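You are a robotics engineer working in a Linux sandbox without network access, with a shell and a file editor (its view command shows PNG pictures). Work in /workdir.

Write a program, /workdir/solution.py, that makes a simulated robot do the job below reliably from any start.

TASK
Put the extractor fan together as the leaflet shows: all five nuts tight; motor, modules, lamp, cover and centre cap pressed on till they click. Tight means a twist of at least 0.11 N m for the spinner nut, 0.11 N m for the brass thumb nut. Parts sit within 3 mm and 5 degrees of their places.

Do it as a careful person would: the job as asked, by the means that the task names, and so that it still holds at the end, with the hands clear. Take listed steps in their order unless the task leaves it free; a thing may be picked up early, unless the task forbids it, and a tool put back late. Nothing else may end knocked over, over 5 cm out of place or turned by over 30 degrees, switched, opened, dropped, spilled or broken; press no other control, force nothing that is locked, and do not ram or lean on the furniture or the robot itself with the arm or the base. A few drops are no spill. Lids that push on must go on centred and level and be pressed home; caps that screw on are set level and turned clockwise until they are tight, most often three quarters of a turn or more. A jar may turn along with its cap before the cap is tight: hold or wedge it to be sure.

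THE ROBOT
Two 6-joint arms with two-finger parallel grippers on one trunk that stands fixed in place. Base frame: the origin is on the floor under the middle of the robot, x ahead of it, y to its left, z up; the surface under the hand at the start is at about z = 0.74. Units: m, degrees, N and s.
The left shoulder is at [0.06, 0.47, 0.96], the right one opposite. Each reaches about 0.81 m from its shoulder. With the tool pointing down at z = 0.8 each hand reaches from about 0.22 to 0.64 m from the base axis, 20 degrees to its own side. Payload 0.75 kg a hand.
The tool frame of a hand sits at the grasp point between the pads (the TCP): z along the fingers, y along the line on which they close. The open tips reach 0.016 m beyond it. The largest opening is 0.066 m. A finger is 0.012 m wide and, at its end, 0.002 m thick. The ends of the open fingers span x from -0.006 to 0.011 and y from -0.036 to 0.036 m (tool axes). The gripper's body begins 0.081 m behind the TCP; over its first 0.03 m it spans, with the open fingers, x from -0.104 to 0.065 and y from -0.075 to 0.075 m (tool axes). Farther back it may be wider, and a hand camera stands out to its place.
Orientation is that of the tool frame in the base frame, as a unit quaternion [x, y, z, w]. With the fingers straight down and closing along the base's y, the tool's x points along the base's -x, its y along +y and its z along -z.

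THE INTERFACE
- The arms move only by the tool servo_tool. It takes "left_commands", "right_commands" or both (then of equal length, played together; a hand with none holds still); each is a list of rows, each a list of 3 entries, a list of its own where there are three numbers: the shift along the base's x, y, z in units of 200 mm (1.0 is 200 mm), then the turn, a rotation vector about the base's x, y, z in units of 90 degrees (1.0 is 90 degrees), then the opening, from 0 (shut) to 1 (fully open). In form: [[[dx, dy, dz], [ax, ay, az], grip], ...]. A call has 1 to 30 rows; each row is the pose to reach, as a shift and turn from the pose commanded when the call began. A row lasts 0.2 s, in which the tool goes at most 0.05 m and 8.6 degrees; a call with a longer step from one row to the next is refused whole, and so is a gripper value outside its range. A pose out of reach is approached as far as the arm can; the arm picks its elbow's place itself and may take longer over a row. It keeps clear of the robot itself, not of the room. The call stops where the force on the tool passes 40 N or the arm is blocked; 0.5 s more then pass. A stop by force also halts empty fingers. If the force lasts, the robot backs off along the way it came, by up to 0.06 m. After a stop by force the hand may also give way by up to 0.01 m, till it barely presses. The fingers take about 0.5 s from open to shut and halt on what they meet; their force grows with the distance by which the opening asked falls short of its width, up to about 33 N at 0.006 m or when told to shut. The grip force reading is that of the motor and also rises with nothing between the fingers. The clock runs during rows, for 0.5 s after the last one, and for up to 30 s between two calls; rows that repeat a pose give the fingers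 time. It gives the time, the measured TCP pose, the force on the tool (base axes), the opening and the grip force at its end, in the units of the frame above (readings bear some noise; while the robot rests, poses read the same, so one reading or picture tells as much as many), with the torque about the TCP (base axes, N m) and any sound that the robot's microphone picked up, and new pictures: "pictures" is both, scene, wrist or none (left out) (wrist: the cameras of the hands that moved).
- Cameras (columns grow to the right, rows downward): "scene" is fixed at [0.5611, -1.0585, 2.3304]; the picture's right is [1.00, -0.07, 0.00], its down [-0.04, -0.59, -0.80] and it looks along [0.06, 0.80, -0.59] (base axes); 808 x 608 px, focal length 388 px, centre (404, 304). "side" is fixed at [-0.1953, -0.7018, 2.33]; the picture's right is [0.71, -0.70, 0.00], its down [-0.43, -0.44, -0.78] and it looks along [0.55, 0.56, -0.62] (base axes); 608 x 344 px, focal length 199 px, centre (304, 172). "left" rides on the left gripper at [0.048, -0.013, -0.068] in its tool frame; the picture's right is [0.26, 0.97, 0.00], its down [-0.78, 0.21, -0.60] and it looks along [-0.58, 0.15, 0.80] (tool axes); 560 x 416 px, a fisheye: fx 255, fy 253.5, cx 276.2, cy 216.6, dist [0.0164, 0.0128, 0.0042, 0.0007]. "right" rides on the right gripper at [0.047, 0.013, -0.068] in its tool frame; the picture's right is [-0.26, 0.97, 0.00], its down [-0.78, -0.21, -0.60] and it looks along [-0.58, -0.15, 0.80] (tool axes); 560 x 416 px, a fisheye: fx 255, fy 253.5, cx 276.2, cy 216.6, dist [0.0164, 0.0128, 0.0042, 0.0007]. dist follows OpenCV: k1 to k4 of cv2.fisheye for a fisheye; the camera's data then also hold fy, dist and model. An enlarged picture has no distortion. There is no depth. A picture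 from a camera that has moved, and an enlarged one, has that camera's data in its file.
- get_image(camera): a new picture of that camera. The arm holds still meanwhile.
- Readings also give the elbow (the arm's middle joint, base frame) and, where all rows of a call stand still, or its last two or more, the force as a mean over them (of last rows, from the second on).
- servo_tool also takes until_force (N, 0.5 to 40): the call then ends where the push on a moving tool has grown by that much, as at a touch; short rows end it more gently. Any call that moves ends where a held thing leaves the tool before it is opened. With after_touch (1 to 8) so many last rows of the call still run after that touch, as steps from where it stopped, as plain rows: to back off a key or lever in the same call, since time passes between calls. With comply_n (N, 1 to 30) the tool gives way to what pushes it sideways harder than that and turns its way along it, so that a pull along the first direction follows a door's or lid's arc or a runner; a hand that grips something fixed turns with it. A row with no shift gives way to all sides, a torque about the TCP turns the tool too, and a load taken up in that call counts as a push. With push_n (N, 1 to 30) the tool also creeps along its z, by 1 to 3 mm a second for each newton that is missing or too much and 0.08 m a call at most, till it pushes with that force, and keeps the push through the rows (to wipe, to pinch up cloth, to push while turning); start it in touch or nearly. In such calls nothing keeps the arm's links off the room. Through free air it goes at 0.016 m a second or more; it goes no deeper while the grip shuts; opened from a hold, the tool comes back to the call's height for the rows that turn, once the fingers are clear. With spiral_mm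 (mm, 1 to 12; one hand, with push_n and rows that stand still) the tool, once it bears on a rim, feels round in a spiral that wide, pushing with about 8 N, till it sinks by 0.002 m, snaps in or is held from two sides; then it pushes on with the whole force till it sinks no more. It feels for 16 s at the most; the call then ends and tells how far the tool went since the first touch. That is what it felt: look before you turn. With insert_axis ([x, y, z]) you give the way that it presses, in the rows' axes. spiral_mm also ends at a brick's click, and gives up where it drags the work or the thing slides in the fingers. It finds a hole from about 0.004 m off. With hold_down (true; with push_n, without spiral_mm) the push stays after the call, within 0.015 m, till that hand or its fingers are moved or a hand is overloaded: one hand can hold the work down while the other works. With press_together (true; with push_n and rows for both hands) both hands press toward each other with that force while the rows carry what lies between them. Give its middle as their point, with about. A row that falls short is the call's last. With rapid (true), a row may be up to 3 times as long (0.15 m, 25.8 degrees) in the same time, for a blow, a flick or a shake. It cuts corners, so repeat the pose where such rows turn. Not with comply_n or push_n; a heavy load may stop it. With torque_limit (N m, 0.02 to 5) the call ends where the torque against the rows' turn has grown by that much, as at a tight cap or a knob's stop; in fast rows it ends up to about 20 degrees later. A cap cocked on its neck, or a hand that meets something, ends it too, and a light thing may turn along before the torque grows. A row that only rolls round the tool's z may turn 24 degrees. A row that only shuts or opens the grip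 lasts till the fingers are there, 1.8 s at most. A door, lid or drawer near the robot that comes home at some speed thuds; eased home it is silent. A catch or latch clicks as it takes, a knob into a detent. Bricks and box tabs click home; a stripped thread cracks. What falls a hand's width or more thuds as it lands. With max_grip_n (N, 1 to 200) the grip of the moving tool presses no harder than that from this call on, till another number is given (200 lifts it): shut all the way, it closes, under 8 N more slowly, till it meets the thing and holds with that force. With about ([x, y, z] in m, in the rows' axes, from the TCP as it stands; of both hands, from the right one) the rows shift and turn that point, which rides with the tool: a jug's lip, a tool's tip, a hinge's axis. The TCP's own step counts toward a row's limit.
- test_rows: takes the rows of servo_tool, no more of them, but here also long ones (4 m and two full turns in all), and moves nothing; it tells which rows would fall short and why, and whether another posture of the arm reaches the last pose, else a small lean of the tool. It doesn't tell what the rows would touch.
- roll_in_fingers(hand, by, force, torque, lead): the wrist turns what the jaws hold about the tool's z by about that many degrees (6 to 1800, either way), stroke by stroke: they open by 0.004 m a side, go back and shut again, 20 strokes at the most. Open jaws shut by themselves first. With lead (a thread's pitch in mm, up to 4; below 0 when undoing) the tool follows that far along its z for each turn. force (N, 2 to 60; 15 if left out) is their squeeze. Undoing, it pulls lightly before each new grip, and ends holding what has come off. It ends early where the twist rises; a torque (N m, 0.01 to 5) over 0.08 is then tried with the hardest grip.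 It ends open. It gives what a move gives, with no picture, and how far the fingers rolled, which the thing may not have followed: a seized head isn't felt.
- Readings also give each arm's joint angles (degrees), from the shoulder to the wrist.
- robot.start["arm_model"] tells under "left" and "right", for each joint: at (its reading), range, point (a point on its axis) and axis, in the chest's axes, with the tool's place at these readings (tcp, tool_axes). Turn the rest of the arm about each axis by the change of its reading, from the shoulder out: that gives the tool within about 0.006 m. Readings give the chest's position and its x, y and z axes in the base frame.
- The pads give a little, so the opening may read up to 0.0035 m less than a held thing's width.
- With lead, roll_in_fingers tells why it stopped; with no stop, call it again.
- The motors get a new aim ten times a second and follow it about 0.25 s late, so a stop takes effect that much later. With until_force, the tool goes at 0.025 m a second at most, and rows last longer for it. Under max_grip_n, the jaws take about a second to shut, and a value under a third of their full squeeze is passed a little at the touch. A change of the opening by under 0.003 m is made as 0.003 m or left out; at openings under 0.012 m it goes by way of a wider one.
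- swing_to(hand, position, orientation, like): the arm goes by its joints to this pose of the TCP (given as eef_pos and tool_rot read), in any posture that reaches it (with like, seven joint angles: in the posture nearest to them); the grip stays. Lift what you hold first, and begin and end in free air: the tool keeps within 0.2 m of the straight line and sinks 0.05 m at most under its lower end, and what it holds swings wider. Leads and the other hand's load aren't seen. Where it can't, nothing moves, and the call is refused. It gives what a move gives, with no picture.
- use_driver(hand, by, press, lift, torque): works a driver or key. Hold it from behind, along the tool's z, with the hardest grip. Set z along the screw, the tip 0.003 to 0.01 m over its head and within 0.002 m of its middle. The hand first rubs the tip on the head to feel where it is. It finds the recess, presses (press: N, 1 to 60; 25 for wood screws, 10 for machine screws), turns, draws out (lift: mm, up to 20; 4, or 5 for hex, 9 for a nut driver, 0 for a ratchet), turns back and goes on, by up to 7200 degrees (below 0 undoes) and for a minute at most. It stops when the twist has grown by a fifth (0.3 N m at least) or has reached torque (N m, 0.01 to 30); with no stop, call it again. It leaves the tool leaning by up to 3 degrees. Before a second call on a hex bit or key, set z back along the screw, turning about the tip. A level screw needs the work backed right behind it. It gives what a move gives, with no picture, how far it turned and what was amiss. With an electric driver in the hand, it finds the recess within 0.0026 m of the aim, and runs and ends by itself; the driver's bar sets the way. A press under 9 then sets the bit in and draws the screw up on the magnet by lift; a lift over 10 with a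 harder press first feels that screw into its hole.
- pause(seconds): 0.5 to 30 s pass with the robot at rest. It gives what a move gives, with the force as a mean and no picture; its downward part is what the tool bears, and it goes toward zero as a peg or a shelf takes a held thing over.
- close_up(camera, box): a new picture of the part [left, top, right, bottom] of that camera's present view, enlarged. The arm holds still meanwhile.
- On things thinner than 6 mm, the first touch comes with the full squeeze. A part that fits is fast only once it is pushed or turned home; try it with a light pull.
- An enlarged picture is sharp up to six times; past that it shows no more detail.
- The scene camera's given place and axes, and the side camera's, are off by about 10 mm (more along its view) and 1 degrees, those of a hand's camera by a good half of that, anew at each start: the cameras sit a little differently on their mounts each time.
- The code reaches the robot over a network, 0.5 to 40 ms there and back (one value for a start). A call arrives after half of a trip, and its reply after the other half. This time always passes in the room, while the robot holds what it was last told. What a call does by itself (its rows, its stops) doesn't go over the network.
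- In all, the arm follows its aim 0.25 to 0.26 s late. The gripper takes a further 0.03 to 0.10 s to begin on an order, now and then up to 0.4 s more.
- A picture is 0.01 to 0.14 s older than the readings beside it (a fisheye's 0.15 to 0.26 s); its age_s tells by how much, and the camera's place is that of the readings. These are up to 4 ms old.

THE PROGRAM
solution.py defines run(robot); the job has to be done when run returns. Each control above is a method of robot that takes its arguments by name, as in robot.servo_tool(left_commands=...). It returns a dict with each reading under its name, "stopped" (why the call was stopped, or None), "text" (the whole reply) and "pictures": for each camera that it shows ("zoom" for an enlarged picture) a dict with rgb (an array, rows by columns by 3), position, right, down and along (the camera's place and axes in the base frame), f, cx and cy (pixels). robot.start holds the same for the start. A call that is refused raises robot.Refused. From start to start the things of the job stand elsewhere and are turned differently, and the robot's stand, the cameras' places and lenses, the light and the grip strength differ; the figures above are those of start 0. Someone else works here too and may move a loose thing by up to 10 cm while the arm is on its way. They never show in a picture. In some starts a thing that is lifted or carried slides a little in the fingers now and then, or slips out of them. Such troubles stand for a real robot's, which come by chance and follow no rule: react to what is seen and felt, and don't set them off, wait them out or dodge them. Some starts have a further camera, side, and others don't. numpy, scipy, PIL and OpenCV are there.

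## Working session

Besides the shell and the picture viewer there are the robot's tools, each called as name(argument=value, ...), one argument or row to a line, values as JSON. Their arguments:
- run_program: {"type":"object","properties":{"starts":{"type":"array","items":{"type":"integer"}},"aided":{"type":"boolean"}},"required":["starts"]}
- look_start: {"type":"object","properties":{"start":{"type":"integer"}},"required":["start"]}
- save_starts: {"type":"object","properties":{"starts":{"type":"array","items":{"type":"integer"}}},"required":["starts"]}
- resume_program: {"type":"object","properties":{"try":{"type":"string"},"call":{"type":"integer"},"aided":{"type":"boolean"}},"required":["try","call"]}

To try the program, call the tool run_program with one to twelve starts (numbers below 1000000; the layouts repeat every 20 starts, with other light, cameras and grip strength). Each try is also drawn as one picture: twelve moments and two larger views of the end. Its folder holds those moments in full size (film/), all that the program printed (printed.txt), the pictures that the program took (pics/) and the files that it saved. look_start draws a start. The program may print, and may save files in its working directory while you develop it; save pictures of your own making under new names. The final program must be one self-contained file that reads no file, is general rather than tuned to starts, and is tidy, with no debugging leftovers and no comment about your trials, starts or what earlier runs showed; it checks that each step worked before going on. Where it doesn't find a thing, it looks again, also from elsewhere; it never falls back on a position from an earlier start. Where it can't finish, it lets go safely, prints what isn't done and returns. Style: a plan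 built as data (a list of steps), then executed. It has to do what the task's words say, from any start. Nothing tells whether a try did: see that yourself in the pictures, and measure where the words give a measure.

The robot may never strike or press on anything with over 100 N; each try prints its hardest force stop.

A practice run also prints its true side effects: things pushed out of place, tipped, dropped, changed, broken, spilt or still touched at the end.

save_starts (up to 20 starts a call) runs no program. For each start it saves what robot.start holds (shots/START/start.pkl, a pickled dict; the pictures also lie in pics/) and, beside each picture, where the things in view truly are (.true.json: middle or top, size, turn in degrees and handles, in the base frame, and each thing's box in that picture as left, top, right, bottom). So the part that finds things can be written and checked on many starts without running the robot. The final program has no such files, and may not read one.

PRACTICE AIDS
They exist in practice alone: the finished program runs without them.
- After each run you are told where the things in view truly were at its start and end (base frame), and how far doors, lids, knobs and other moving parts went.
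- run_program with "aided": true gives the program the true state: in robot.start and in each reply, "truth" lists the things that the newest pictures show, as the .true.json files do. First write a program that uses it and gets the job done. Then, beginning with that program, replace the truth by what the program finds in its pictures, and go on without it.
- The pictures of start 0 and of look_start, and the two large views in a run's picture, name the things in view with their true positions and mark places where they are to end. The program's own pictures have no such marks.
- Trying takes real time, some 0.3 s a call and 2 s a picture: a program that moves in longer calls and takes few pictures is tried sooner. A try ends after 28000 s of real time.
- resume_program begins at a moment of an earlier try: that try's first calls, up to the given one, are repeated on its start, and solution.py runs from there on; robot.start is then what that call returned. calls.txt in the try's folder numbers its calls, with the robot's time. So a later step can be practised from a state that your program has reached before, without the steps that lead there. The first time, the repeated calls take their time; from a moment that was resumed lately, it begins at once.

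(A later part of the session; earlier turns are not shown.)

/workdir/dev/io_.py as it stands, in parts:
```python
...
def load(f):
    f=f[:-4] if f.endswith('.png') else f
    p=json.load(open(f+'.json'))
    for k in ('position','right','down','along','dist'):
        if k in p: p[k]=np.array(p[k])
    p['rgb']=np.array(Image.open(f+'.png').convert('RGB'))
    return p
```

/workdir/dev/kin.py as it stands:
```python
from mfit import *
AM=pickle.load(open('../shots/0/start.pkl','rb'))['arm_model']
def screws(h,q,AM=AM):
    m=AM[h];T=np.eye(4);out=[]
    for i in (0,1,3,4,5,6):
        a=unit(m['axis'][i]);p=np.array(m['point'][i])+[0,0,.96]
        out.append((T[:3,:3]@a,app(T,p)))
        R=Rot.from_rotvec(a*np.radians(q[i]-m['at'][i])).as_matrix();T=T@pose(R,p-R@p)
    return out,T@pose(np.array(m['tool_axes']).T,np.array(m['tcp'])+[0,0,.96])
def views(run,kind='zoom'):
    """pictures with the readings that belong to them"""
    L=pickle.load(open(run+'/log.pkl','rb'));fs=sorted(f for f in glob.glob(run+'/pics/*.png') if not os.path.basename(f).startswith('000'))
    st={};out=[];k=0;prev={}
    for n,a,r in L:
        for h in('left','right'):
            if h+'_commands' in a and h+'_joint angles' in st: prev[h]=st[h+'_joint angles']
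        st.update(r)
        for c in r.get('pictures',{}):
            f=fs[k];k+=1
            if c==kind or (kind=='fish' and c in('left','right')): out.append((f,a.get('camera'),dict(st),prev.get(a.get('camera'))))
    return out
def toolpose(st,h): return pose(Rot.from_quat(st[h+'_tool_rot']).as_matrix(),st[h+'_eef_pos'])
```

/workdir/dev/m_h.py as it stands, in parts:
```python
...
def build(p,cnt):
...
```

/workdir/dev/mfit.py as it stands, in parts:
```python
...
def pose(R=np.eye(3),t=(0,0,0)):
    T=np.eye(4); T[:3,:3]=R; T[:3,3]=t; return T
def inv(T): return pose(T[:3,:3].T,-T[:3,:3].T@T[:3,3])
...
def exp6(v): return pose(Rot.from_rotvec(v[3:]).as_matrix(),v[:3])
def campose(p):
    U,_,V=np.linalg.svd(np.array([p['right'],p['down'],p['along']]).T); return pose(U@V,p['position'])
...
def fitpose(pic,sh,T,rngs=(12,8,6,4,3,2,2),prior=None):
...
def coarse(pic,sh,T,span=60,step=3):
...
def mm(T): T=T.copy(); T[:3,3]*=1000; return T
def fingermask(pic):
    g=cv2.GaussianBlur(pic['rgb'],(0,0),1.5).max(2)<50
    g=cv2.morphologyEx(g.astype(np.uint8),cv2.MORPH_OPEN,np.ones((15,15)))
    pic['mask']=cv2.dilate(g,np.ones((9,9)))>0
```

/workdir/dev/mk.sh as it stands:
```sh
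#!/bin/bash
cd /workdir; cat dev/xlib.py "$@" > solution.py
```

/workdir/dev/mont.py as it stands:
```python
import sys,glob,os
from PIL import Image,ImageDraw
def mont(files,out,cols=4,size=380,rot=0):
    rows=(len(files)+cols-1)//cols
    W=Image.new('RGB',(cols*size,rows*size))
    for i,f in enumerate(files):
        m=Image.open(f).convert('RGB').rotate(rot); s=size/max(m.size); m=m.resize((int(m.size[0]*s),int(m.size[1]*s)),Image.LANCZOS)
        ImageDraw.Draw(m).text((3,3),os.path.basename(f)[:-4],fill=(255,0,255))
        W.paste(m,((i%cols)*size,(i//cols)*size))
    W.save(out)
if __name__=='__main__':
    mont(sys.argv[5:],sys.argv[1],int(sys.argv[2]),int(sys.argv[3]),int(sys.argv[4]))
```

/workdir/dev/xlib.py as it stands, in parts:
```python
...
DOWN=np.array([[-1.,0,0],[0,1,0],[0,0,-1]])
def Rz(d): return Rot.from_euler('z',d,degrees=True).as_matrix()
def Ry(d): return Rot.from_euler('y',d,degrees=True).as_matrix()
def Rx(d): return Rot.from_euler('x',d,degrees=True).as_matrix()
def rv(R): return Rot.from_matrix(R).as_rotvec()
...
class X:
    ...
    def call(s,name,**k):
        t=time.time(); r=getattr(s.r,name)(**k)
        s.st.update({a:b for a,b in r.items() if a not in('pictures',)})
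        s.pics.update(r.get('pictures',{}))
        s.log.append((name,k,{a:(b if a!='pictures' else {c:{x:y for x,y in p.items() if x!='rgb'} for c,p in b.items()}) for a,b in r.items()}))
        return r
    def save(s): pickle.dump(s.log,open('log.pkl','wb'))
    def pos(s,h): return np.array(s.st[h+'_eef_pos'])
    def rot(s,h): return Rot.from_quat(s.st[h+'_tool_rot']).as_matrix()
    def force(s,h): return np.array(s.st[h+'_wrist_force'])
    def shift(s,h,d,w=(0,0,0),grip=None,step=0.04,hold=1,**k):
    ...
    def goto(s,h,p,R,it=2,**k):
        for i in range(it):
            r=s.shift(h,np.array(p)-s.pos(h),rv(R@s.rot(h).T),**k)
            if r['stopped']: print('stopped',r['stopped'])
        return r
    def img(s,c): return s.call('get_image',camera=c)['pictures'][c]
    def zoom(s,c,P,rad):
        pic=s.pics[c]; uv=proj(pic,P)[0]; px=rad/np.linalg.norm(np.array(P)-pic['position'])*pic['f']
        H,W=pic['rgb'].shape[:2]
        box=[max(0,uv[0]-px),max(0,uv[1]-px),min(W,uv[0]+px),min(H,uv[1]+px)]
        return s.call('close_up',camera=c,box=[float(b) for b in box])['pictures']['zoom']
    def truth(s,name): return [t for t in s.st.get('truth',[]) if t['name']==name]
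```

```bash
cd /workdir; cat > dev/e4.py <<'E'
def show(x,h,tag=''): print(tag,x.pos(h),np.degrees(rv(x.rot(h)@DOWN.T)).round(1),x.force(h),x.st[h+'_moment'],x.st[h+'_grip_width'],x.st[h+'_grip_force'],x.st['stopped'],[l for l in x.st['text'].split('\n') if not l.startswith(('clock','left_','right_','chest','left joints','right joints'))])
def run(robot):
    x=X(robot); h='right'
    x.goto('left',[0.30,0.35,1.0],DOWN,it=1)
    H=np.array([0.442,-0.027,0.74]); G=H+Rz(-2)@[0.0217,0,0.058]
    R=Rz(88)@DOWN
    x.goto(h,[0.42,-0.07,0.88],R,grip=0.6); show(x,h)
    x.goto(h,G+[0,0,0.04],R); show(x,h); x.img(h)
    x.goto(h,G,R); show(x,h); x.img(h)
    x.shift(h,[0,0,0],grip=0,hold=4); show(x,h,'shut');x.img(h)
    x.shift(h,[-.01,-.01,0.02],hold=3); show(x,h,'up');x.img(h); x.img('scene'); x.zoom('scene',H,0.2);print(x.truth('fan housing'))
    x.goto(h,[0.36,-0.03,0.82],Rz(20)@DOWN,step=0.02); show(x,h,'moved'); x.img('scene'); x.zoom('scene',H,0.2);print(x.truth('fan housing'))
    x.shift(h,[0,0,-0.023],step=0.005); show(x,h,'down')
    x.shift(h,[0,0,0],grip=0.5,hold=3); show(x,h,'open')
    x.shift(h,[0,0,0.08]); show(x,h,'up'); x.shift(h,[0,-0.1,0.0],grip=1); x.img('scene'); x.zoom('scene',H,0.2);print(x.truth('fan housing'))
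    x.save()
E
dev/mk.sh dev/e4.py
```

```text
(no output)
```

run_program(
  starts=[0],
  aided=true,
)

```text
start 0: the program ran to its end; ended at 22 s after 25 calls; force stops 0; side effects: none; picture: runs/006_start0/film.png
truly, at the start (base frame, m): fan housing middle [0.442, -0.027, 0.779], turned -2.0 degrees; impeller middle [0.349, 0.444, 0.761], turned 164.0 degrees; fan grille middle [0.486, 0.338, 0.761], turned 177.0 degrees; fan motor middle [0.321, 0.216, 0.78], turned -125.0 degrees; spinner nut middle [0.534, 0.189, 0.758], turned 126.0 degrees; timer module middle [0.4, -0.192, 0.764], turned 178.0 degrees; humidity sensor middle [0.322, -0.421, 0.764], turned -19.0 degrees; pilot lamp middle [0.528, -0.367, 0.761], turned 161.0 degrees; terminal cover middle [0.381, -0.351, 0.767], turned -99.0 degrees; brass thumb nut middle [0.354, 0.291, 0.755], turned 48.0 degrees; brass thumb nut middle [0.468, 0.169, 0.75], turned 173.0 degrees; brass thumb nut middle [0.531, -0.23, 0.755], turned 30.0 degrees; brass thumb nut middle [0.577, -0.34, 0.755], turned -90.0 degrees; brass centre cap middle [0.303, -0.175, 0.752], turned 33.0 degrees; fan fittings board middle [0.433, -0.327, 0.744], turned -93.0 degrees; fan parts board middle [0.435, 0.319, 0.744], turned -93.0 degrees
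truly, at the end (base frame, m): fan housing middle [0.356, -0.01, 0.779], turned -64.0 degrees; impeller middle [0.349, 0.444, 0.761], turned 164.0 degrees; fan grille middle [0.486, 0.338, 0.761], turned 177.0 degrees; fan motor middle [0.321, 0.216, 0.78], turned -125.0 degrees; spinner nut middle [0.534, 0.189, 0.758], turned 126.0 degrees; timer module middle [0.4, -0.192, 0.764], turned 178.0 degrees; humidity sensor middle [0.322, -0.421, 0.764], turned -19.0 degrees; pilot lamp middle [0.528, -0.367, 0.761], turned 161.0 degrees; terminal cover middle [0.381, -0.351, 0.767], turned -99.0 degrees; brass thumb nut middle [0.354, 0.291, 0.755], turned 48.0 degrees; brass thumb nut middle [0.468, 0.169, 0.75], turned 173.0 degrees; brass thumb nut middle [0.531, -0.23, 0.755], turned 30.0 degrees; brass thumb nut middle [0.577, -0.34, 0.755], turned -90.0 degrees; brass centre cap middle [0.303, -0.175, 0.752], turned 33.0 degrees; fan fittings board middle [0.433, -0.327, 0.744], turned -93.0 degrees; fan parts board middle [0.435, 0.319, 0.744], turned -93.0 degrees
 [ 0.4208 -0.0708  0.8787] [ 0.3  0.5 88.2] [-9.2 -9.1 -0.6] [-0.22, 0.28, 0.02] 0.04 0.0 None []
 [ 0.4628 -0.0295  0.8285] [-0.1  0.8 87.9] [-5.1 -5.9 -1.1] [0.08, -0.2, -0.02] 0.04 0.1 None []
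 [ 0.4637 -0.0272  0.7984] [ 0.3 -0.1 87.9] [15.4 17.6 -1. ] [-0.21, 0.12, -0.02] 0.04 0.2 None []
shut [ 0.464  -0.0279  0.7951] [ 0.1 -0.1 86.9] [19.  19.9  0.2] [-0.1, -0.03, -0.27] 0.0027 32.8 None []
up [ 0.4522 -0.0404  0.8011] [ 0.   1.8 87.7] [18.3 20.3 -8.5] [-0.01, -0.04, -0.03] 0.0024 32.8 None []
[{'name': 'fan housing', 'centre': [0.431, -0.043, 0.787], 'size': [0.216, 0.16, 0.079], 'yaw': 4.0, 'tilt': 3, 'foot_top_z': [0.741, 0.832]}]
moved [ 0.3587 -0.0293  0.8207] [-0.2  0.  19.9] [14.4 21.4 -7.2] [-0.34, 0.09, -0.02] 0.0024 33.3 None []
[{'name': 'fan housing', 'centre': [0.354, -0.013, 0.805], 'size': [0.216, 0.16, 0.079], 'yaw': -64.0, 'tilt': 2, 'foot_top_z': [0.763, 0.847]}]
down [ 0.3607 -0.0265  0.814 ] [ 0.9 -1.4 19.9] [ 5.5  8.3 -1. ] [-0.4, 0.1, 0.01] 0.0024 32.2 None []
open [ 0.3605 -0.0267  0.8122] [ 1.2 -1.4 19.9] [ 8.7 13.3 -1.4] [-0.26, 0.12, 0.02] 0.0335 0.0 None []
up [ 0.36   -0.0264  0.8809] [ 0.1 -0.2 19.8] [-1.8 -3.4 -7.7] [0.2, -0.24, -0.01] 0.0335 0.1 None []
[{'name': 'fan housing', 'centre': [0.356, -0.01, 0.779], 'size': [0.216, 0.16, 0.079], 'yaw': -64.0, 'tilt': 0, 'foot_top_z': [0.74, 0.819]}]
```

```bash
cd /workdir; d=$(ls -d runs/* | tail -1); python3 dev/mont.py pics/a.png 4 400 0 $(ls $d/pics/*zoom.png) $(ls $d/pics/*right.png | tail -4)
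```

```text
(no output)
```

View /workdir/pics/a.png

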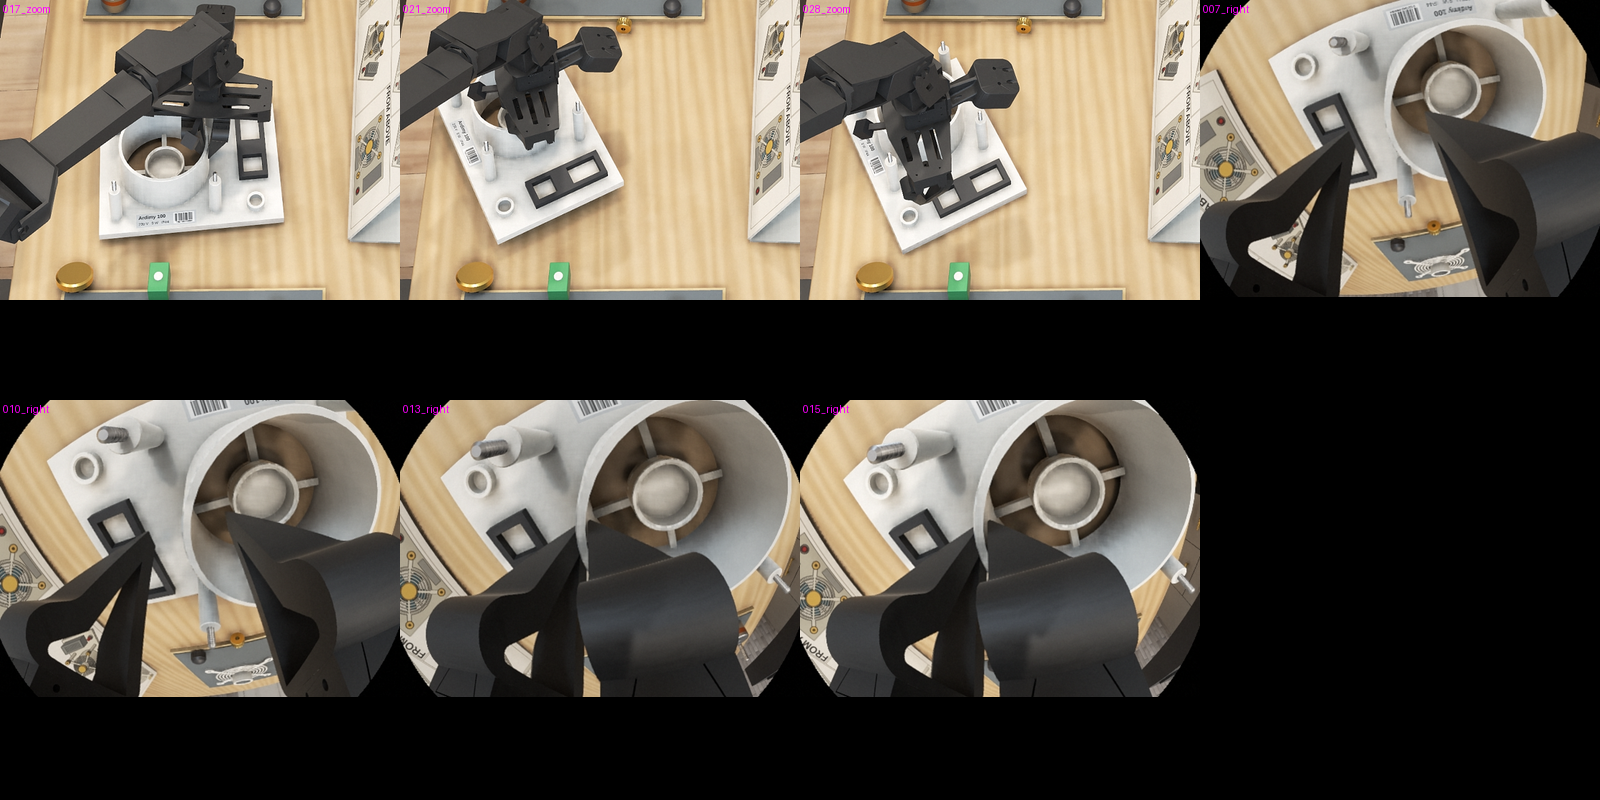

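```bash
cd /workdir; cat > dev/e5.py <<'E'
def run(robot):
    x=X(robot)
    H=np.array([0.356,-0.01,0.77])
    rng=np.random.default_rng(1)
    def shot(h):
        x.call('pause',seconds=0.6); x.img(h)
    h='right'
    x.goto(h,[0.36,-0.06,0.875],Rz(40)@DOWN,it=1,grip=1); shot(h)
    for d,n in (([0,0,-2],14),([0,0,2],14),([0,0,-2],10),([2,0,0],8),([-2,0,0],8),([0,2,0],8),([0,-2,0],8)):
        for i in range(n):
            x.shift(h,np.array(d)/1000,hold=3)
            if i%2: x.img(h)
    for w,n in (([0,0,1],5),([0,0,-1],5),([1,0,0],6),([-1,0,0],6),([0,1,0],6),([0,-1,0],6)):
        for i in range(n):
            x.shift(h,[0,0,0],np.radians(w),hold=3)
            if i%2: x.img(h)
    for h,o,sg in (('right','left',-1),('left','right',1)):
        x.goto(o,[0.30,-0.35*sg,0.98],DOWN,it=1)
        for i in range(22):
            R=Rz(-sg*rng.uniform(-10,110))@Ry(rng.uniform(-25,5))@Rx(rng.uniform(-12,12))@DOWN
            for k in range(100):
                P=H-R@np.array([rng.uniform(-.07,.03),rng.uniform(-.08,.08),rng.uniform(.1,.2)])
                w=P-0.2*R[:,2]
                if np.linalg.norm(w-[.06,.47*sg,.96])<0.585 and P[2]>0.87: break
            else: continue
            x.goto(h,P,R,it=1,hold=3); shot(h)
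    x.save()
E
dev/mk.sh dev/e5.py
```

```text
(no output)
```

resume_program(
  try="runs/006_start0",
  call=25,
)

```text
start 0: the program ran to its end; ended at 330 s after 292 calls; force stops 0; side effects: none; picture: runs/007_start0/film.png
truly, at the start (base frame, m): fan housing middle [0.442, -0.027, 0.779], turned -2.0 degrees; impeller middle [0.349, 0.444, 0.761], turned 164.0 degrees; fan grille middle [0.486, 0.338, 0.761], turned 177.0 degrees; fan motor middle [0.321, 0.216, 0.78], turned -125.0 degrees; spinner nut middle [0.534, 0.189, 0.758], turned 126.0 degrees; timer module middle [0.4, -0.192, 0.764], turned 178.0 degrees; humidity sensor middle [0.322, -0.421, 0.764], turned -19.0 degrees; pilot lamp middle [0.528, -0.367, 0.761], turned 161.0 degrees; terminal cover middle [0.381, -0.351, 0.767], turned -99.0 degrees; brass thumb nut middle [0.354, 0.291, 0.755], turned 48.0 degrees; brass thumb nut middle [0.468, 0.169, 0.75], turned 173.0 degrees; brass thumb nut middle [0.531, -0.23, 0.755], turned 30.0 degrees; brass thumb nut middle [0.577, -0.34, 0.755], turned -90.0 degrees; brass centre cap middle [0.303, -0.175, 0.752], turned 33.0 degrees; fan fittings board middle [0.433, -0.327, 0.744], turned -93.0 degrees; fan parts board middle [0.435, 0.319, 0.744], turned -93.0 degrees
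truly, at the end (base frame, m): fan housing middle [0.356, -0.01, 0.779], turned -64.0 degrees; impeller middle [0.349, 0.444, 0.761], turned 164.0 degrees; fan grille middle [0.486, 0.338, 0.761], turned 177.0 degrees; fan motor middle [0.321, 0.216, 0.78], turned -125.0 degrees; spinner nut middle [0.534, 0.189, 0.758], turned 126.0 degrees; timer module middle [0.4, -0.192, 0.764], turned 178.0 degrees; humidity sensor middle [0.322, -0.421, 0.764], turned -19.0 degrees; pilot lamp middle [0.528, -0.367, 0.761], turned 161.0 degrees; terminal cover middle [0.381, -0.351, 0.767], turned -99.0 degrees; brass thumb nut middle [0.468, 0.169, 0.75], turned 173.0 degrees; brass thumb nut middle [0.577, -0.34, 0.755], turned -90.0 degrees; brass centre cap middle [0.303, -0.175, 0.752], turned 33.0 degrees; fan fittings board middle [0.433, -0.327, 0.744], turned -93.0 degrees; fan parts board middle [0.435, 0.319, 0.744], turned -93.0 degrees; fan leaflet middle [0.732, 0.058, 0.873], turned -95.0 degrees
```

```bash
cd /workdir/dev; ls ../runs/007_start0/pics | head -8; cat >> kin.py <<'E'
def jac(h,q):
    sc,F=screws(h,q); return np.array([np.r_[np.cross(a,F[:3,3]-p),a] for a,p in sc]).T,F
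def ik(h,T,q):
    q=np.array(q,float)
    for i in range(8):
        J,F=jac(h,q); q[[0,1,3,4,5,6]]+=np.degrees(np.linalg.solve(J,np.r_[T[:3,3]-F[:3,3],rv(T[:3,:3]@F[:3,:3].T)]))
    return q
def track(runs,start):
    C={h:toolpose(start,h) for h in('left','right')};out=[]
    for run in runs:
        for n,a,r in pickle.load(open(run+'/log.pkl','rb')):
            for h in C:
                if h+'_commands' in a:
                    d,w,_=a[h+'_commands'][-1];C[h]=pose(Rot.from_rotvec(np.array(w)*np.pi/2).as_matrix()@C[h][:3,:3],C[h][:3,3]+np.array(d)*.2);out.append((h,C[h],r))
    return out
E
python3 - <<'E'
from kin import *
S=pickle.load(open('../shots/0/start.pkl','rb'))
O=track(['../runs/006_start0','../runs/007_start0'],S)
O=[o for o in O if o[0]=='right']
for h,C,r in O[13:13+105:2]:
    q=np.array(r[h+'_joint angles']);qc=ik(h,C,q);J,F=jac(h,q);tau=J.T@np.r_[r[h+'_wrist_force'],r[h+'_moment']]
    print((C[:3,3]*1000).round(0),((r[h+'_eef_pos']-C[:3,3])*1000).round(1),np.delete(qc-q,2).round(1),tau.round(2))
E
```

```text
029_zoom.json
029_zoom.png
033_right.json
033_right.png
036_right.json
036_right.png
040_right.json
040_right.png
[ 363. -121.  903.] [ -1.7  -2.5 -12. ] [ 0.3 -1.3 -0.4 -0.7  0.1  0.7] [ 0.48 -0.38 -5.21  0.17 -3.38  0.01]
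[362. -58. 885.] [-1.3 -3.1  2.1] [ 0.4  0.5 -0.4 -0.8 -0.6  0.3] [-0.6   0.57  3.65 -0.3   2.68 -0.02]
[362. -58. 881.] [-0.8 -2.   3.6] [ 0.4  0.5 -0.1 -0.8 -0.7  0.4] [-0.06 -1.77 -0.01 -0.04  0.99  0.01]
[362. -58. 877.] [-0.4 -1.5  4.2] [ 0.4  0.6 -0.2 -0.8 -0.4  0.4] [-0.78 -2.64 -2.5  -0.28 -0.63  0.02]
[362. -58. 873.] [-0.8 -2.2  4.9] [ 0.4  0.8 -0.3 -0.8 -0.4  0.5] [ 0.16 -2.16 -1.75  0.02 -0.25  0.  ]
[362. -58. 869.] [-0.3 -1.7  4.8] [ 0.4  0.7 -0.2 -0.8 -0.5  0.5] [ 0.38 -2.87 -2.22  0.11 -0.28 -0.03]
[362. -58. 865.] [-0.7 -2.2  3. ] [ 0.4  0.6 -0.4 -0.8 -0.2  0.5] [ 0.14 -1.87 -1.45  0.   -0.21  0.  ]
[362. -58. 861.] [-0.5 -2.   4.1] [ 0.4  0.7 -0.3 -0.8 -0.4  0.5] [-0.21 -2.69 -1.98 -0.11 -0.22  0.02]
[362. -58. 861.] [-0.6 -2.2  2. ] [ 0.4  0.5 -0.4 -0.8 -0.1  0.6] [ 0.15 -0.79 -0.04  0.01  0.17 -0.  ]
[362. -58. 865.] [-1.5 -3.3 -3.7] [ 0.4  0.2 -1.  -0.8  0.5  0.6] [-0.12 -1.67 -3.67 -0.12 -1.96 -0.04]
[362. -58. 869.] [-2.4 -4.1 -7.9] [ 0.4 -0.1 -1.3 -0.8  0.8  0.6] [-0.22  0.5  -0.02 -0.15 -0.42 -0.05]
[362. -58. 873.] [ -3.3  -5.5 -11.2] [ 0.4 -0.4 -1.5 -0.8  0.7  0.6] [-0.    2.79  3.27 -0.06  1.16  0.03]
[362. -58. 877.] [ -3.4  -5.6 -12.2] [ 0.4 -0.6 -1.4 -0.8  0.4  0.6] [ 0.47  2.97  3.6   0.15  1.36 -0.01]
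[362. -58. 881.] [ -3.2  -5.5 -14.4] [ 0.4 -0.8 -1.4 -0.8  0.6  0.6] [-0.17  1.99  0.56 -0.09 -0.65  0.01]
[362. -58. 885.] [ -4.1  -6.4 -17.1] [ 0.4 -1.  -1.6 -0.9  0.6  0.6] [ 0.27  3.64  2.35  0.    0.05 -0.06]
[362. -58. 885.] [ -4.1  -5.9 -15.3] [ 0.4 -1.  -1.3 -0.9  0.3  0.6] [-0.02  1.65  0.33 -0.08 -0.4  -0.03]
[362. -58. 881.] [ -2.7  -4.4 -10.6] [ 0.4 -0.6 -1.  -0.9  0.2  0.6] [-0.03 -0.04 -2.12 -0.09 -1.48 -0.05]
[362. -58. 877.] [-1.8 -3.3 -6.8] [ 0.4 -0.4 -0.8 -0.9  0.1  0.6] [ 0.07 -0.92 -2.94  0.02 -1.74  0.03]
[362. -58. 873.] [-0.9 -2.2 -3.1] [ 0.4 -0.1 -0.5 -0.9  0.   0.6] [ 0.24 -1.65 -2.6   0.07 -1.13  0.02]
[362. -58. 869.] [-0.9 -1.9 -1. ] [ 0.4  0.2 -0.6 -0.9  0.1  0.6] [ 0.15 -1.05 -1.85  0.   -0.95 -0.05]
[364. -58. 867.] [-2.5 -1.8  0.7] [ 0.2  0.5 -0.9 -0.9  0.2  0.4] [-0.1  -0.1   1.82 -0.04  1.5   0.03]
[368. -58. 867.] [-3.2 -2.8  0.4] [ 0.2  0.8 -1.3 -0.9  0.5  0.4] [ 0.22  1.73  5.47 -0.    3.41 -0.  ]
[372. -58. 867.] [-2.3 -3.6 -0.1] [ 0.4  0.8 -1.4 -0.8  0.5  0.5] [0.4  1.3  5.37 0.07 3.51 0.01]
[376. -58. 867.] [-2.2 -3.8  0.7] [ 0.3  0.9 -1.4 -0.8  0.5  0.5] [ 0.27  1.84  5.47 -0.05  3.38 -0.04]
[376. -58. 867.] [-0.3 -3.   0.3] [ 0.5  0.4 -0.7 -0.8  0.2  0.7] [-0.41 -0.75  0.41 -0.21  0.72 -0.04]
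[372. -58. 867.] [ 0.8 -2.7 -2. ] [ 0.6 -0.1 -0.3 -0.8 -0.1  0.8] [-0.26 -1.66 -2.57 -0.15 -1.14 -0.06]
[368. -58. 867.] [-0.7 -4.7 -8.8] [ 0.5 -0.6 -0.8 -0.9  0.3  0.9] [-0.58 -1.37 -4.31 -0.21 -2.65 -0.01]
[364. -58. 867.] [ -0.7  -4.8 -11.9] [ 0.6 -1.  -0.7 -0.9  0.2  0.8] [-0.77 -1.26 -5.26 -0.24 -3.44 -0.01]
[362. -56. 867.] [ -2.1  -5.2 -12.4] [ 0.5 -0.9 -1.  -0.9  0.4  0.6] [-0.17  0.93 -1.12 -0.08 -1.3  -0.01]
[362. -52. 867.] [-2.5 -5.8 -8.8] [ 0.5 -0.1 -1.5 -0.9  0.5  0.7] [-0.09  3.02  4.31 -0.07  1.92 -0.03]
[362. -48. 867.] [-1.7 -5.1 -2.9] [ 0.4  0.5 -1.5 -0.9  0.6  0.7] [-0.06  2.05  4.14 -0.04  2.29 -0.02]
[362. -44. 867.] [-1.1 -4.5  0.5] [ 0.6  0.9 -1.5 -0.9  0.5  0.7] [-0.4   1.7   5.55 -0.15  3.57 -0.01]
[362. -44. 867.] [-0.8 -3.1  0. ] [ 0.4  0.5 -0.9 -0.9  0.3  0.6] [ 0.07 -1.31 -1.2   0.06 -0.23  0.01]
[362. -48. 867.] [-2.8 -3.1 -6.8] [ 0.2 -0.2 -1.1 -0.9  0.5  0.5] [ 0.69 -1.37 -4.03  0.3  -2.45  0.03]
[362. -52. 867.] [ -3.5  -3.7 -11.4] [ 0.3 -0.7 -0.9 -0.9  0.3  0.4] [ 0.2  -1.39 -4.86  0.12 -3.07  0.03]
[362. -56. 867.] [ -3.5  -3.1 -14.6] [ 0.2 -1.4 -0.5 -0.9  0.1  0.4] [ 0.07 -0.54 -5.31  0.05 -3.79  0.01]
[362. -58. 867.] [ -3.6  -4.5 -15.7] [ 0.3 -1.3 -1.  -0.8  0.4  0.5] [ 0.62 -0.5  -5.37  0.24 -3.79  0.02]
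[362. -58. 867.] [ -4.7  -5.2 -15.1] [ 0.3 -1.2 -1.  -1.1  0.1  0.7] [ 0.15  1.05 -2.07  0.05 -1.92  0.  ]
[362. -58. 867.] [ -3.9  -5.3 -14.5] [ 0.3 -1.1 -1.  -0.8  0.2  0.4] [-0.25  2.26  0.25  0.   -0.98  0.06]
[362. -58. 867.] [ -3.3  -5.  -13.8] [ 0.3 -1.  -1.  -0.8  0.1  0.7] [-0.37  0.3  -2.55 -0.13 -1.96 -0.04]
[362. -58. 867.] [ -3.3  -5.7 -13.1] [ 0.4 -1.  -1.  -0.7  0.   1.1] [-0.04  2.28  1.09 -0.11 -0.31 -0.04]
[362. -58. 867.] [ -3.3  -4.3 -14.8] [ 0.1 -1.4 -0.4 -0.5 -0.2  0.3] [-0.03 -0.54 -5.08 -0.06 -3.54 -0.06]
[362. -58. 867.] [ -3.4  -3.8 -15.4] [ 0.3 -1.5 -0.5 -0.9  0.1  0.8] [-0.31 -0.76 -5.5  -0.05 -3.7  -0.01]
[362. -58. 867.] [ -2.6  -4.2 -15.7] [ 0.4 -1.7 -0.2 -1.  -0.3  1. ] [ 0.05 -0.49 -5.41  0.12 -3.7   0.01]
[362. -58. 867.] [ -3.5  -7.4 -15.2] [ 0.6 -0.9 -1.5 -1.   0.5  1. ] [0.36 3.62 3.41 0.06 0.94 0.02]
[362. -58. 867.] [-2.4 -5.5 -6.2] [ 0.5  0.1 -1.5 -0.8  0.5  0.6] [-0.17  1.89  3.07 -0.07  1.45  0.02]
[362. -58. 867.] [-1.7 -4.8  0.5] [ 0.5  0.9 -1.6 -1.1  0.5  0.8] [-0.1   1.73  5.63 -0.01  3.43 -0.  ]
[362. -58. 867.] [-3.4 -4.  -0.2] [ 0.1  0.8 -1.5 -0.6  0.5  0.6] [-0.02  1.63  5.44 -0.15  3.4  -0.01]
[362. -58. 867.] [-2.1 -3.7  0.2] [ 0.3  0.7 -1.1 -0.8  0.2  0.8] [-0.19 -0.47  1.07 -0.15  1.26  0.05]
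[362. -58. 867.] [-3.  -4.2  0.5] [ 0.2  0.9 -1.4 -0.5  0.3  0.5] [ 0.42  2.1   5.92 -0.18  3.67  0.  ]
[362. -58. 867.] [-1.3 -3.2  0.3] [ 0.5  0.4 -0.7 -1.2 -0.1  1. ] [ 0.21 -0.56 -0.01  0.18  0.44  0.01]
[362. -58. 867.] [-0.5 -3.1 -4.9] [ 0.5 -0.5 -0.1 -1.  -0.4  1.1] [-0.52 -1.63 -3.73 -0.02 -2.09 -0.  ]
[362. -58. 867.] [ -2.5  -5.3 -15.7] [ 0.5 -1.3 -0.8 -1.2  0.3  1.1] [-0.21 -1.03 -5.74  0.07 -3.92  0.03]
```

```bash
cd /workdir/dev; cat > a7.py <<'E'
from kin import *
import m_h
par,_=pickle.load(open('/tmp/Ts.pkl','rb')); par['cfl']=8
sh=m_h.build(par,None)
L=pickle.load(open('../runs/007_start0/log.pkl','rb'))
fs=sorted(f for f in glob.glob('../runs/007_start0/pics/*.png') if 'zoom' not in f)
st={};V=[]
for n,a,r in L:
    st.update(r)
    if n=='get_image': V.append((fs[len(V)],a['camera'],dict(st)))
Th=mm(pose(Rz(-64),[.356,-.01,.7423]));D=[];last=None
for i,(f,h,st) in enumerate(V):
    p=load(f);fingermask(p);C=mm(campose(p));T=inv(C)@Th
    if 0<i<53: T=inv(C)@last
    else: T=coarse(p,sh,T,step=6)
    T,q=fitpose(p,sh,T,rngs=(8,6,4,3,2,2,1.5));last=C@T
    T=T.copy();T[:3,3]/=1000;D.append((h,st,campose(p),T,q))
pickle.dump(D,open('/tmp/D7.pkl','wb'))
E
python3 a7.py; python3 - <<'E'
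from kin import *
D=pickle.load(open('/tmp/D7.pkl','rb'));Th=pose(Rz(-64),[.356,-.01,.7423])
print([round(float(d[4]),2) for d in D[50:]])
for h,st,C,T,q in D[:53]:
    Tr=toolpose(st,h);M=inv(Tr)@C if 'M' not in globals() else M
    Tt=Th@inv(T)@inv(M)
    print(round(q,2),(Tr[:3,3]*1000).round(1),((Tt[:3,3]-Tr[:3,3])*1000).round(1),np.degrees(rv(Tt[:3,:3]@(C@inv(M))[:3,:3].T)).round(2),st[h+'_wrist_force'])
E
```

```text
[0.81, 0.79, 0.79, 0.89, 0.84, 0.89, 0.82, 0.79, 0.85, 0.87, 0.81, 0.82, 0.83, 0.85, 0.82, 0.77, 0.86, 0.77, 0.84, 0.82, 0.84, 0.78, 0.76, 0.77, 0.77, 0.76, 0.82, 0.79, 0.86, 0.88, 0.84, 0.75, 0.86, 0.81, 0.81, 0.87, 0.8, 0.85, 0.8, 0.89, 0.87, 0.86, 0.84, 0.84, 0.87, 0.8]
0.8 [360.5 -60.8 887.2] [ 0.4 -0.2 -1.6] [-0.35  2.19 -2.43] [-11.4, -14.5, -1.0]
0.83 [360.5 -60.  885.6] [ 0.8 -0.  -1.7] [-0.39  2.19 -2.45] [-2.8, -4.7, 2.5]
0.83 [361.5 -58.7 883.1] [ 0.8 -0.2 -1.5] [-0.39  2.23 -2.44] [3.2, 4.8, 5.1]
0.77 [360.8 -59.7 878.5] [ 0.7 -0.1 -1.5] [-0.38  2.21 -2.45] [-0.9, -1.2, 4.7]
0.83 [361.1 -59.3 875.3] [ 1.  -0.1 -1.4] [-0.38  2.24 -2.46] [2.2, 2.1, 3.7]
0.78 [361.4 -59.  871.2] [ 0.9 -0.  -1.5] [-0.41  2.2  -2.48] [2.3, 2.9, 5.9]
0.82 [361.5 -59.4 867.1] [ 0.6  0.1 -1.5] [-0.44  2.23 -2.5 ] [1.4, 4.0, 5.5]
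0.81 [361.3 -59.5 863.1] [ 1.   0.2 -1.6] [-0.42  2.2  -2.5 ] [2.3, 3.4, 4.9]
0.8 [361.1 -59.9 862.2] [ 0.7  0.  -1.4] [-0.45  2.22 -2.52] [5.4, 7.0, 3.3]
0.8 [360.2 -60.9 861. ] [ 0.7 -0.2 -1.7] [-0.44  2.21 -2.49] [1.3, 2.4, 0.3]
0.81 [358.6 -62.8 861.2] [ 0.9 -0.1 -1.6] [-0.46  2.2  -2.52] [-6.2, -8.7, -3.6]
0.82 [358.8 -63.  863.5] [ 0.5  0.1 -1.6] [-0.47  2.19 -2.51] [-4.7, -7.9, -4.3]
0.79 [358.5 -63.1 866. ] [ 0.6 -0.  -1.9] [-0.4   2.18 -2.49] [-4.5, -5.6, -5.9]
0.84 [358.2 -63.7 866.8] [ 0.4  0.  -1.6] [-0.43  2.2  -2.5 ] [-1.8, -1.6, -6.8]
0.84 [357.5 -63.7 869. ] [ 0.8 -0.3 -1.8] [-0.41  2.18 -2.5 ] [-2.0, -2.9, -7.8]
0.81 [358.5 -63.1 869.7] [ 0.4  0.1 -1.5] [-0.44  2.16 -2.49] [4.9, 6.7, -2.4]
0.83 [359.4 -61.5 869.9] [ 0.7  0.1 -1.4] [-0.43  2.19 -2.51] [4.5, 6.2, -0.5]
0.8 [360.5 -60.1 869.9] [ 0.5 -0.1 -1.6] [-0.4   2.18 -2.49] [6.3, 9.1, 1.6]
0.78 [360.8 -59.8 868.3] [ 0.7  0.1 -1.5] [-0.42  2.21 -2.49] [6.8, 7.4, 2.7]
0.82 [361.1 -59.  867.4] [ 0.9 -0.  -1.5] [-0.46  2.23 -2.47] [3.4, 6.7, 3.5]
0.79 [362.7 -60.1 867.4] [ 0.8  0.  -1.6] [-0.45  2.22 -2.52] [-7.5, -10.2, 0.9]
0.82 [366.7 -61.3 867.1] [ 0.9 -0.1 -1.5] [-0.41  2.23 -2.47] [-11.1, -14.5, 0.0]
0.82 [371.3 -61.  867.4] [ 0.6  0.2 -1.6] [-0.39  2.23 -2.47] [-8.4, -9.6, 0.6]
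0.8 [375.5 -60.6 867.2] [ 0.9 -0.  -1.5] [-0.39  2.25 -2.46] [-12.6, -15.2, -1.0]
0.82 [375.  -60.  866.7] [ 0.8 -0.1 -1.4] [-0.39  2.22 -2.47] [5.2, 6.1, 3.1]
0.8 [370.1 -61.5 860.7] [ 0.7  0.1 -1.4] [-0.41  2.21 -2.51] [8.4, 9.8, 1.6]
0.8 [365.1 -62.1 856.7] [ 0.7  0.1 -1.7] [-0.45  2.19 -2.52] [10.7, 13.0, -1.1]
0.8 [360.7 -61.4 854.2] [ 0.6 -0.  -1.6] [-0.46  2.19 -2.52] [11.8, 13.8, -2.0]
0.8 [359.  -60.  854.6] [ 0.7  0.  -1.5] [-0.48  2.19 -2.53] [-3.9, -5.1, -4.0]
0.82 [359.6 -55.  861.2] [ 0.8  0.3 -1.7] [-0.49  2.22 -2.5 ] [-7.7, -11.4, -2.5]
0.84 [359.8 -51.1 865.4] [ 0.6  0.  -1.7] [-0.48  2.21 -2.48] [-9.7, -14.3, -1.9]
0.8 [361.  -46.6 867. ] [ 0.7  0.2 -1.5] [-0.47  2.22 -2.47] [-11.6, -15.4, -0.2]
0.83 [360.1 -47.9 864.2] [ 0.6  0.1 -1.5] [-0.47  2.2  -2.48] [5.5, 7.8, 2.3]
0.81 [359.6 -52.2 859.1] [ 0.7  0.  -1.7] [-0.5   2.21 -2.49] [7.5, 11.1, 1.0]
0.83 [358.2 -57.2 853.1] [ 0.5  0.3 -1.4] [-0.5   2.22 -2.52] [11.0, 16.1, -0.5]
0.79 [357.9 -61.7 851.1] [ 0.9  0.  -1.5] [-0.47  2.16 -2.54] [12.7, 17.3, -2.2]
0.8 [358.9 -62.5 851.3] [ 0.4  0.1 -1.6] [-0.49  2.16 -2.56] [8.0, 10.8, -4.6]
0.8 [357.4 -62.4 852. ] [ 0.6 -0.  -1.6] [-0.5   2.14 -2.51] [5.5, 8.7, -2.8]
0.8 [358.5 -62.5 853. ] [ 0.4 -0.1 -1.5] [-0.51  2.19 -2.51] [7.3, 8.6, -2.4]
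0.79 [358.5 -63.2 853.7] [ 0.5  0.  -1.7] [-0.48  2.17 -2.52] [0.2, 0.0, -5.1]
0.83 [357.9 -62.2 851.4] [ 0.9  0.2 -1.6] [-0.45  2.24 -2.51] [11.1, 16.4, -2.1]
0.81 [358.9 -61.5 852. ] [ 0.9  0.1 -1.5] [-0.42  2.29 -2.47] [10.4, 13.6, -2.2]
0.83 [358.9 -62.2 851.3] [ 1.   0.4 -1.2] [-0.39  2.39 -2.42] [11.8, 15.9, -3.7]
0.84 [359.3 -63.9 856.5] [ 0.9  0.2 -1.4] [-0.44  2.34 -2.47] [-5.4, -6.2, -5.4]
0.84 [359.7 -62.6 864.3] [ 0.9  0.  -1.5] [-0.38  2.28 -2.45] [-9.1, -13.8, -1.6]
0.82 [360.4 -61.5 867.5] [ 0.8 -0.3 -1.6] [-0.45  2.2  -2.49] [-2.2, -2.9, 3.1]
0.83 [359.  -60.8 866.7] [ 0.6  0.2 -1.6] [-0.47  2.23 -2.44] [-12.0, -14.4, -1.2]
0.84 [359.3 -61.5 867.2] [ 0.5  0.5 -1.1] [-0.53  2.24 -2.38] [-12.2, -14.9, -1.0]
0.81 [359.2 -60.9 867.2] [ 0.5  0.3 -0.9] [-0.52  2.24 -2.35] [-9.7, -11.4, -0.9]
0.84 [361.1 -60.6 862.5] [ 0.7  0.3 -0.8] [-0.51  2.26 -2.38] [7.6, 9.2, 2.9]
0.81 [360.6 -61.7 856.6] [ 0.6  0.2 -1.4] [-0.49  2.22 -2.44] [10.6, 13.5, -0.2]
0.79 [359.8 -62.6 851. ] [ 0.8  0.  -1.5] [-0.49  2.18 -2.54] [13.4, 15.8, -2.9]
0.79 [333.  -64.4 930.2] [ 0.1 -1.2 -2.8] [-0.54  1.85 -2.54] [-0.1, -1.2, -6.6]
```

```bash
cd /workdir/dev; cat > a8.py <<'E'
from kin import *
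D=pickle.load(open('/tmp/D7.pkl','rb'));Th=pose(Rz(-64),[.356,-.01,.7423])
D=[D[5],D[30]]+D[52:]
E=[]
for h,st,C,T,_ in D:
    q=st[h+'_joint angles'];sc,F=screws(h,q);Tr=toolpose(st,h);E.append((h,q,C,T,sc,Tr))
M0={};W0={}
for h in('left','right'):
    dd=[d for d in E if d[0]==h]
    s=np.linalg.lstsq(np.vstack([np.c_[d[5][:3,:3],np.eye(3)] for d in dd]),np.concatenate([d[2][:3,3]-d[5][:3,3] for d in dd]));W0[h]=s[0][3:];print(s[0],np.sqrt(s[1]/len(dd)/3))
    M0[h]=pose(Rot.from_matrix([d[5][:3,:3].T@d[2][:3,:3] for d in dd]).mean().as_matrix(),s[0][:3]);print(M0[h])
def gravs(sc,Tr):
    pts=[(1,(sc[1][1]+sc[2][1])/2),(3,(sc[2][1]+sc[4][1])/2),(5,Tr[:3,3]-0.11*Tr[:3,2])]
    ms=[0.8,0.8,0.9]
    return np.array([sum(m*a@np.cross(c-p,[0,0,-9.81]) for (k,c),m in zip(pts,ms) if k>=i) for i,(a,p) in enumerate(sc)])
def model(y,d):
    h,q,Cr,T,sc,Tr=d;E=np.eye(4);tg=gravs(sc,Tr);Tr=pose((Cr@inv(M0[h]))[:3,:3],Tr[:3,3])
    qq=np.radians(np.delete(q,2))
    for i,(a,p) in enumerate(sc):
        R=Rot.from_rotvec(a*(y[i]+y[12+i]*tg[i]*.01+y[18+i]*np.tanh(tg[i]/.1)*.01+y[24+i]*qq[i]*.01)).as_matrix();E=E@pose(R,p-R@p)
    return exp6(y[30:36]*.01)@E@Tr@M0[h]@exp6(y[6:12])
import itertools
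for name,on in (('off',[]),('off+flex',range(12,18)),('off+play',range(18,24)),('flex+play',range(12,24)),('flex+scale',[*range(12,18),*range(24,30)]),('flex+base',[*range(12,18),*range(30,36)])):
    m=np.zeros(36);m[:12]=1;m[list(on)]=1
    def res(x):
        H=Th@pose(Rz(x[2]),[x[0],x[1],0]);r=[]
        for d in E:
            e=inv(H)@model(x[3+(d[0]=='right')*36:][:36]*m,d)@d[3];r+=list(e[:3,3]*1000)+list(np.degrees(rv(e[:3,:3]))*3)
        return np.r_[r,x[:2]*1000,x[2],x[3:]*np.tile(np.r_[[10]*12,[.1]*24],2)]
    s=least_squares(res,np.zeros(75));r=res(s.x)[:6*len(E)].reshape(-1,6)/[1,1,1,3,3,3]
    print(name,r.std(0).round(2),s.x[:3])
    for k in(0,36): y=s.x[3+k:];print('  ',np.degrees(y[:6]).round(2),(y[6:9]*1000).round(1),np.degrees(y[9:12]).round(2),y[list(on)].round(2))
E
python3 a8.py
```

```text
[ 0.0475 -0.0125 -0.0683  0.0016 -0.0004  0.0006] [0.0002]
[[ 0.2555 -0.7758 -0.577   0.0475]
 [ 0.9668  0.2054  0.1519 -0.0125]
 [ 0.0006 -0.5967  0.8025 -0.0683]
 [ 0.      0.      0.      1.    ]]
[ 0.0475  0.0126 -0.0679  0.0005 -0.0006 -0.0004] [0.0001]
[[-0.2566 -0.7758 -0.5765  0.0475]
 [ 0.9665 -0.2059 -0.153   0.0126]
 [-0.     -0.5965  0.8026 -0.0679]
 [ 0.      0.      0.      1.    ]]
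off [0.24 0.24 0.23 0.09 0.08 0.05] [-0.0011 -0.0016 -0.0958]
   [-0.89 -0.14 -0.05  1.39  1.65 -0.93] [  4.9  -7.4 -11.5] [ 0.25  0.2  -0.01] []
   [-0.63 -0.17  0.12  1.14  1.15  0.95] [4.1 0.3 3.1] [ 0.64 -0.31  0.59] []
off+flex [0.26 0.24 0.19 0.09 0.09 0.05] [-0.0009 -0.0013 -0.0998]
   [-0.93  0.26 -0.48  1.4   1.62 -1.01] [  4.8  -7.1 -11.9] [ 0.26  0.22 -0.05] [-0.   -0.07  0.18 -0.27 -0.25 -0.09]
   [-0.67 -0.08  0.27  1.15  1.18  0.98] [4.  0.3 3.1] [ 0.65 -0.27  0.54] [ 0.   -0.01 -0.11 -0.2   0.19 -0.02]
off+play [0.26 0.23 0.22 0.09 0.09 0.05] [-0.0012 -0.0015 -0.0888]
   [-0.9  -0.07 -0.03  1.39  1.66 -0.94] [  4.9  -7.5 -11.4] [ 0.24  0.2  -0.02] [ 0.   -0.12 -0.05  0.01  0.02 -0.98]
   [-0.64 -0.07  0.03  1.14  1.16  0.95] [4.1 0.3 3.1] [ 0.66 -0.3   0.58] [-0.   -0.13  0.05 -0.04  0.05 -0.16]
flex+play [0.26 0.23 0.19 0.09 0.09 0.05] [-0.001  -0.0013 -0.1075]
   [-0.93  0.12 -0.32  1.4   1.63 -1.03] [  4.8  -7.1 -11.8] [ 0.26  0.22 -0.05] [-0.   -0.06  0.25 -0.66  0.17 -0.07  0.    0.22 -0.57  0.09 -0.07 -0.66]
   [-0.67 -0.03  0.13  1.15  1.18  0.98] [4.  0.3 3.1] [ 0.65 -0.28  0.54] [ 0.   -0.01 -0.11 -0.15  0.17 -0.01 -0.   -0.06  0.23 -0.01  0.   -0.13]
flex+scale [0.24 0.24 0.18 0.09 0.09 0.05] [-0.0008 -0.0012 -0.1041]
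   [-0.81 -0.4  -0.12  1.4   1.07 -0.87] [  5.   -7.1 -12. ] [0.25 0.11 0.07] [ 0.    0.14 -0.13 -1.07  1.03 -0.12 -0.21 -0.74  0.27 -0.72  0.78 -0.07]
   [-0.68 -0.44  0.21  1.14  1.09  0.99] [4.  0.1 3.4] [ 0.64 -0.26  0.53] [-0.    0.09 -0.18 -0.32  0.52 -0.02 -0.01 -0.27  0.18 -0.2   0.21 -0.07]
flex+base [0.13 0.15 0.16 0.07 0.04 0.03] [-0.     -0.     -0.0082]
   [-0.35 -0.37  0.22  1.34  1.57 -0.31] [  4.5  -7.9 -11.7] [0.15 0.18 0.3 ] [ 0.    0.01  0.03  0.1  -0.06  0.02  0.43 -0.22  0.12 -0.24  0.33  0.39]
   [-0.17 -0.12  0.48  1.17  1.11  0.97] [4.8 0.2 3.1] [ 0.62 -0.57  0.79] [-0.    0.   -0.13  0.04  0.18 -0.05  0.64 -0.04  0.1   0.23 -0.04 -0.  ]
```

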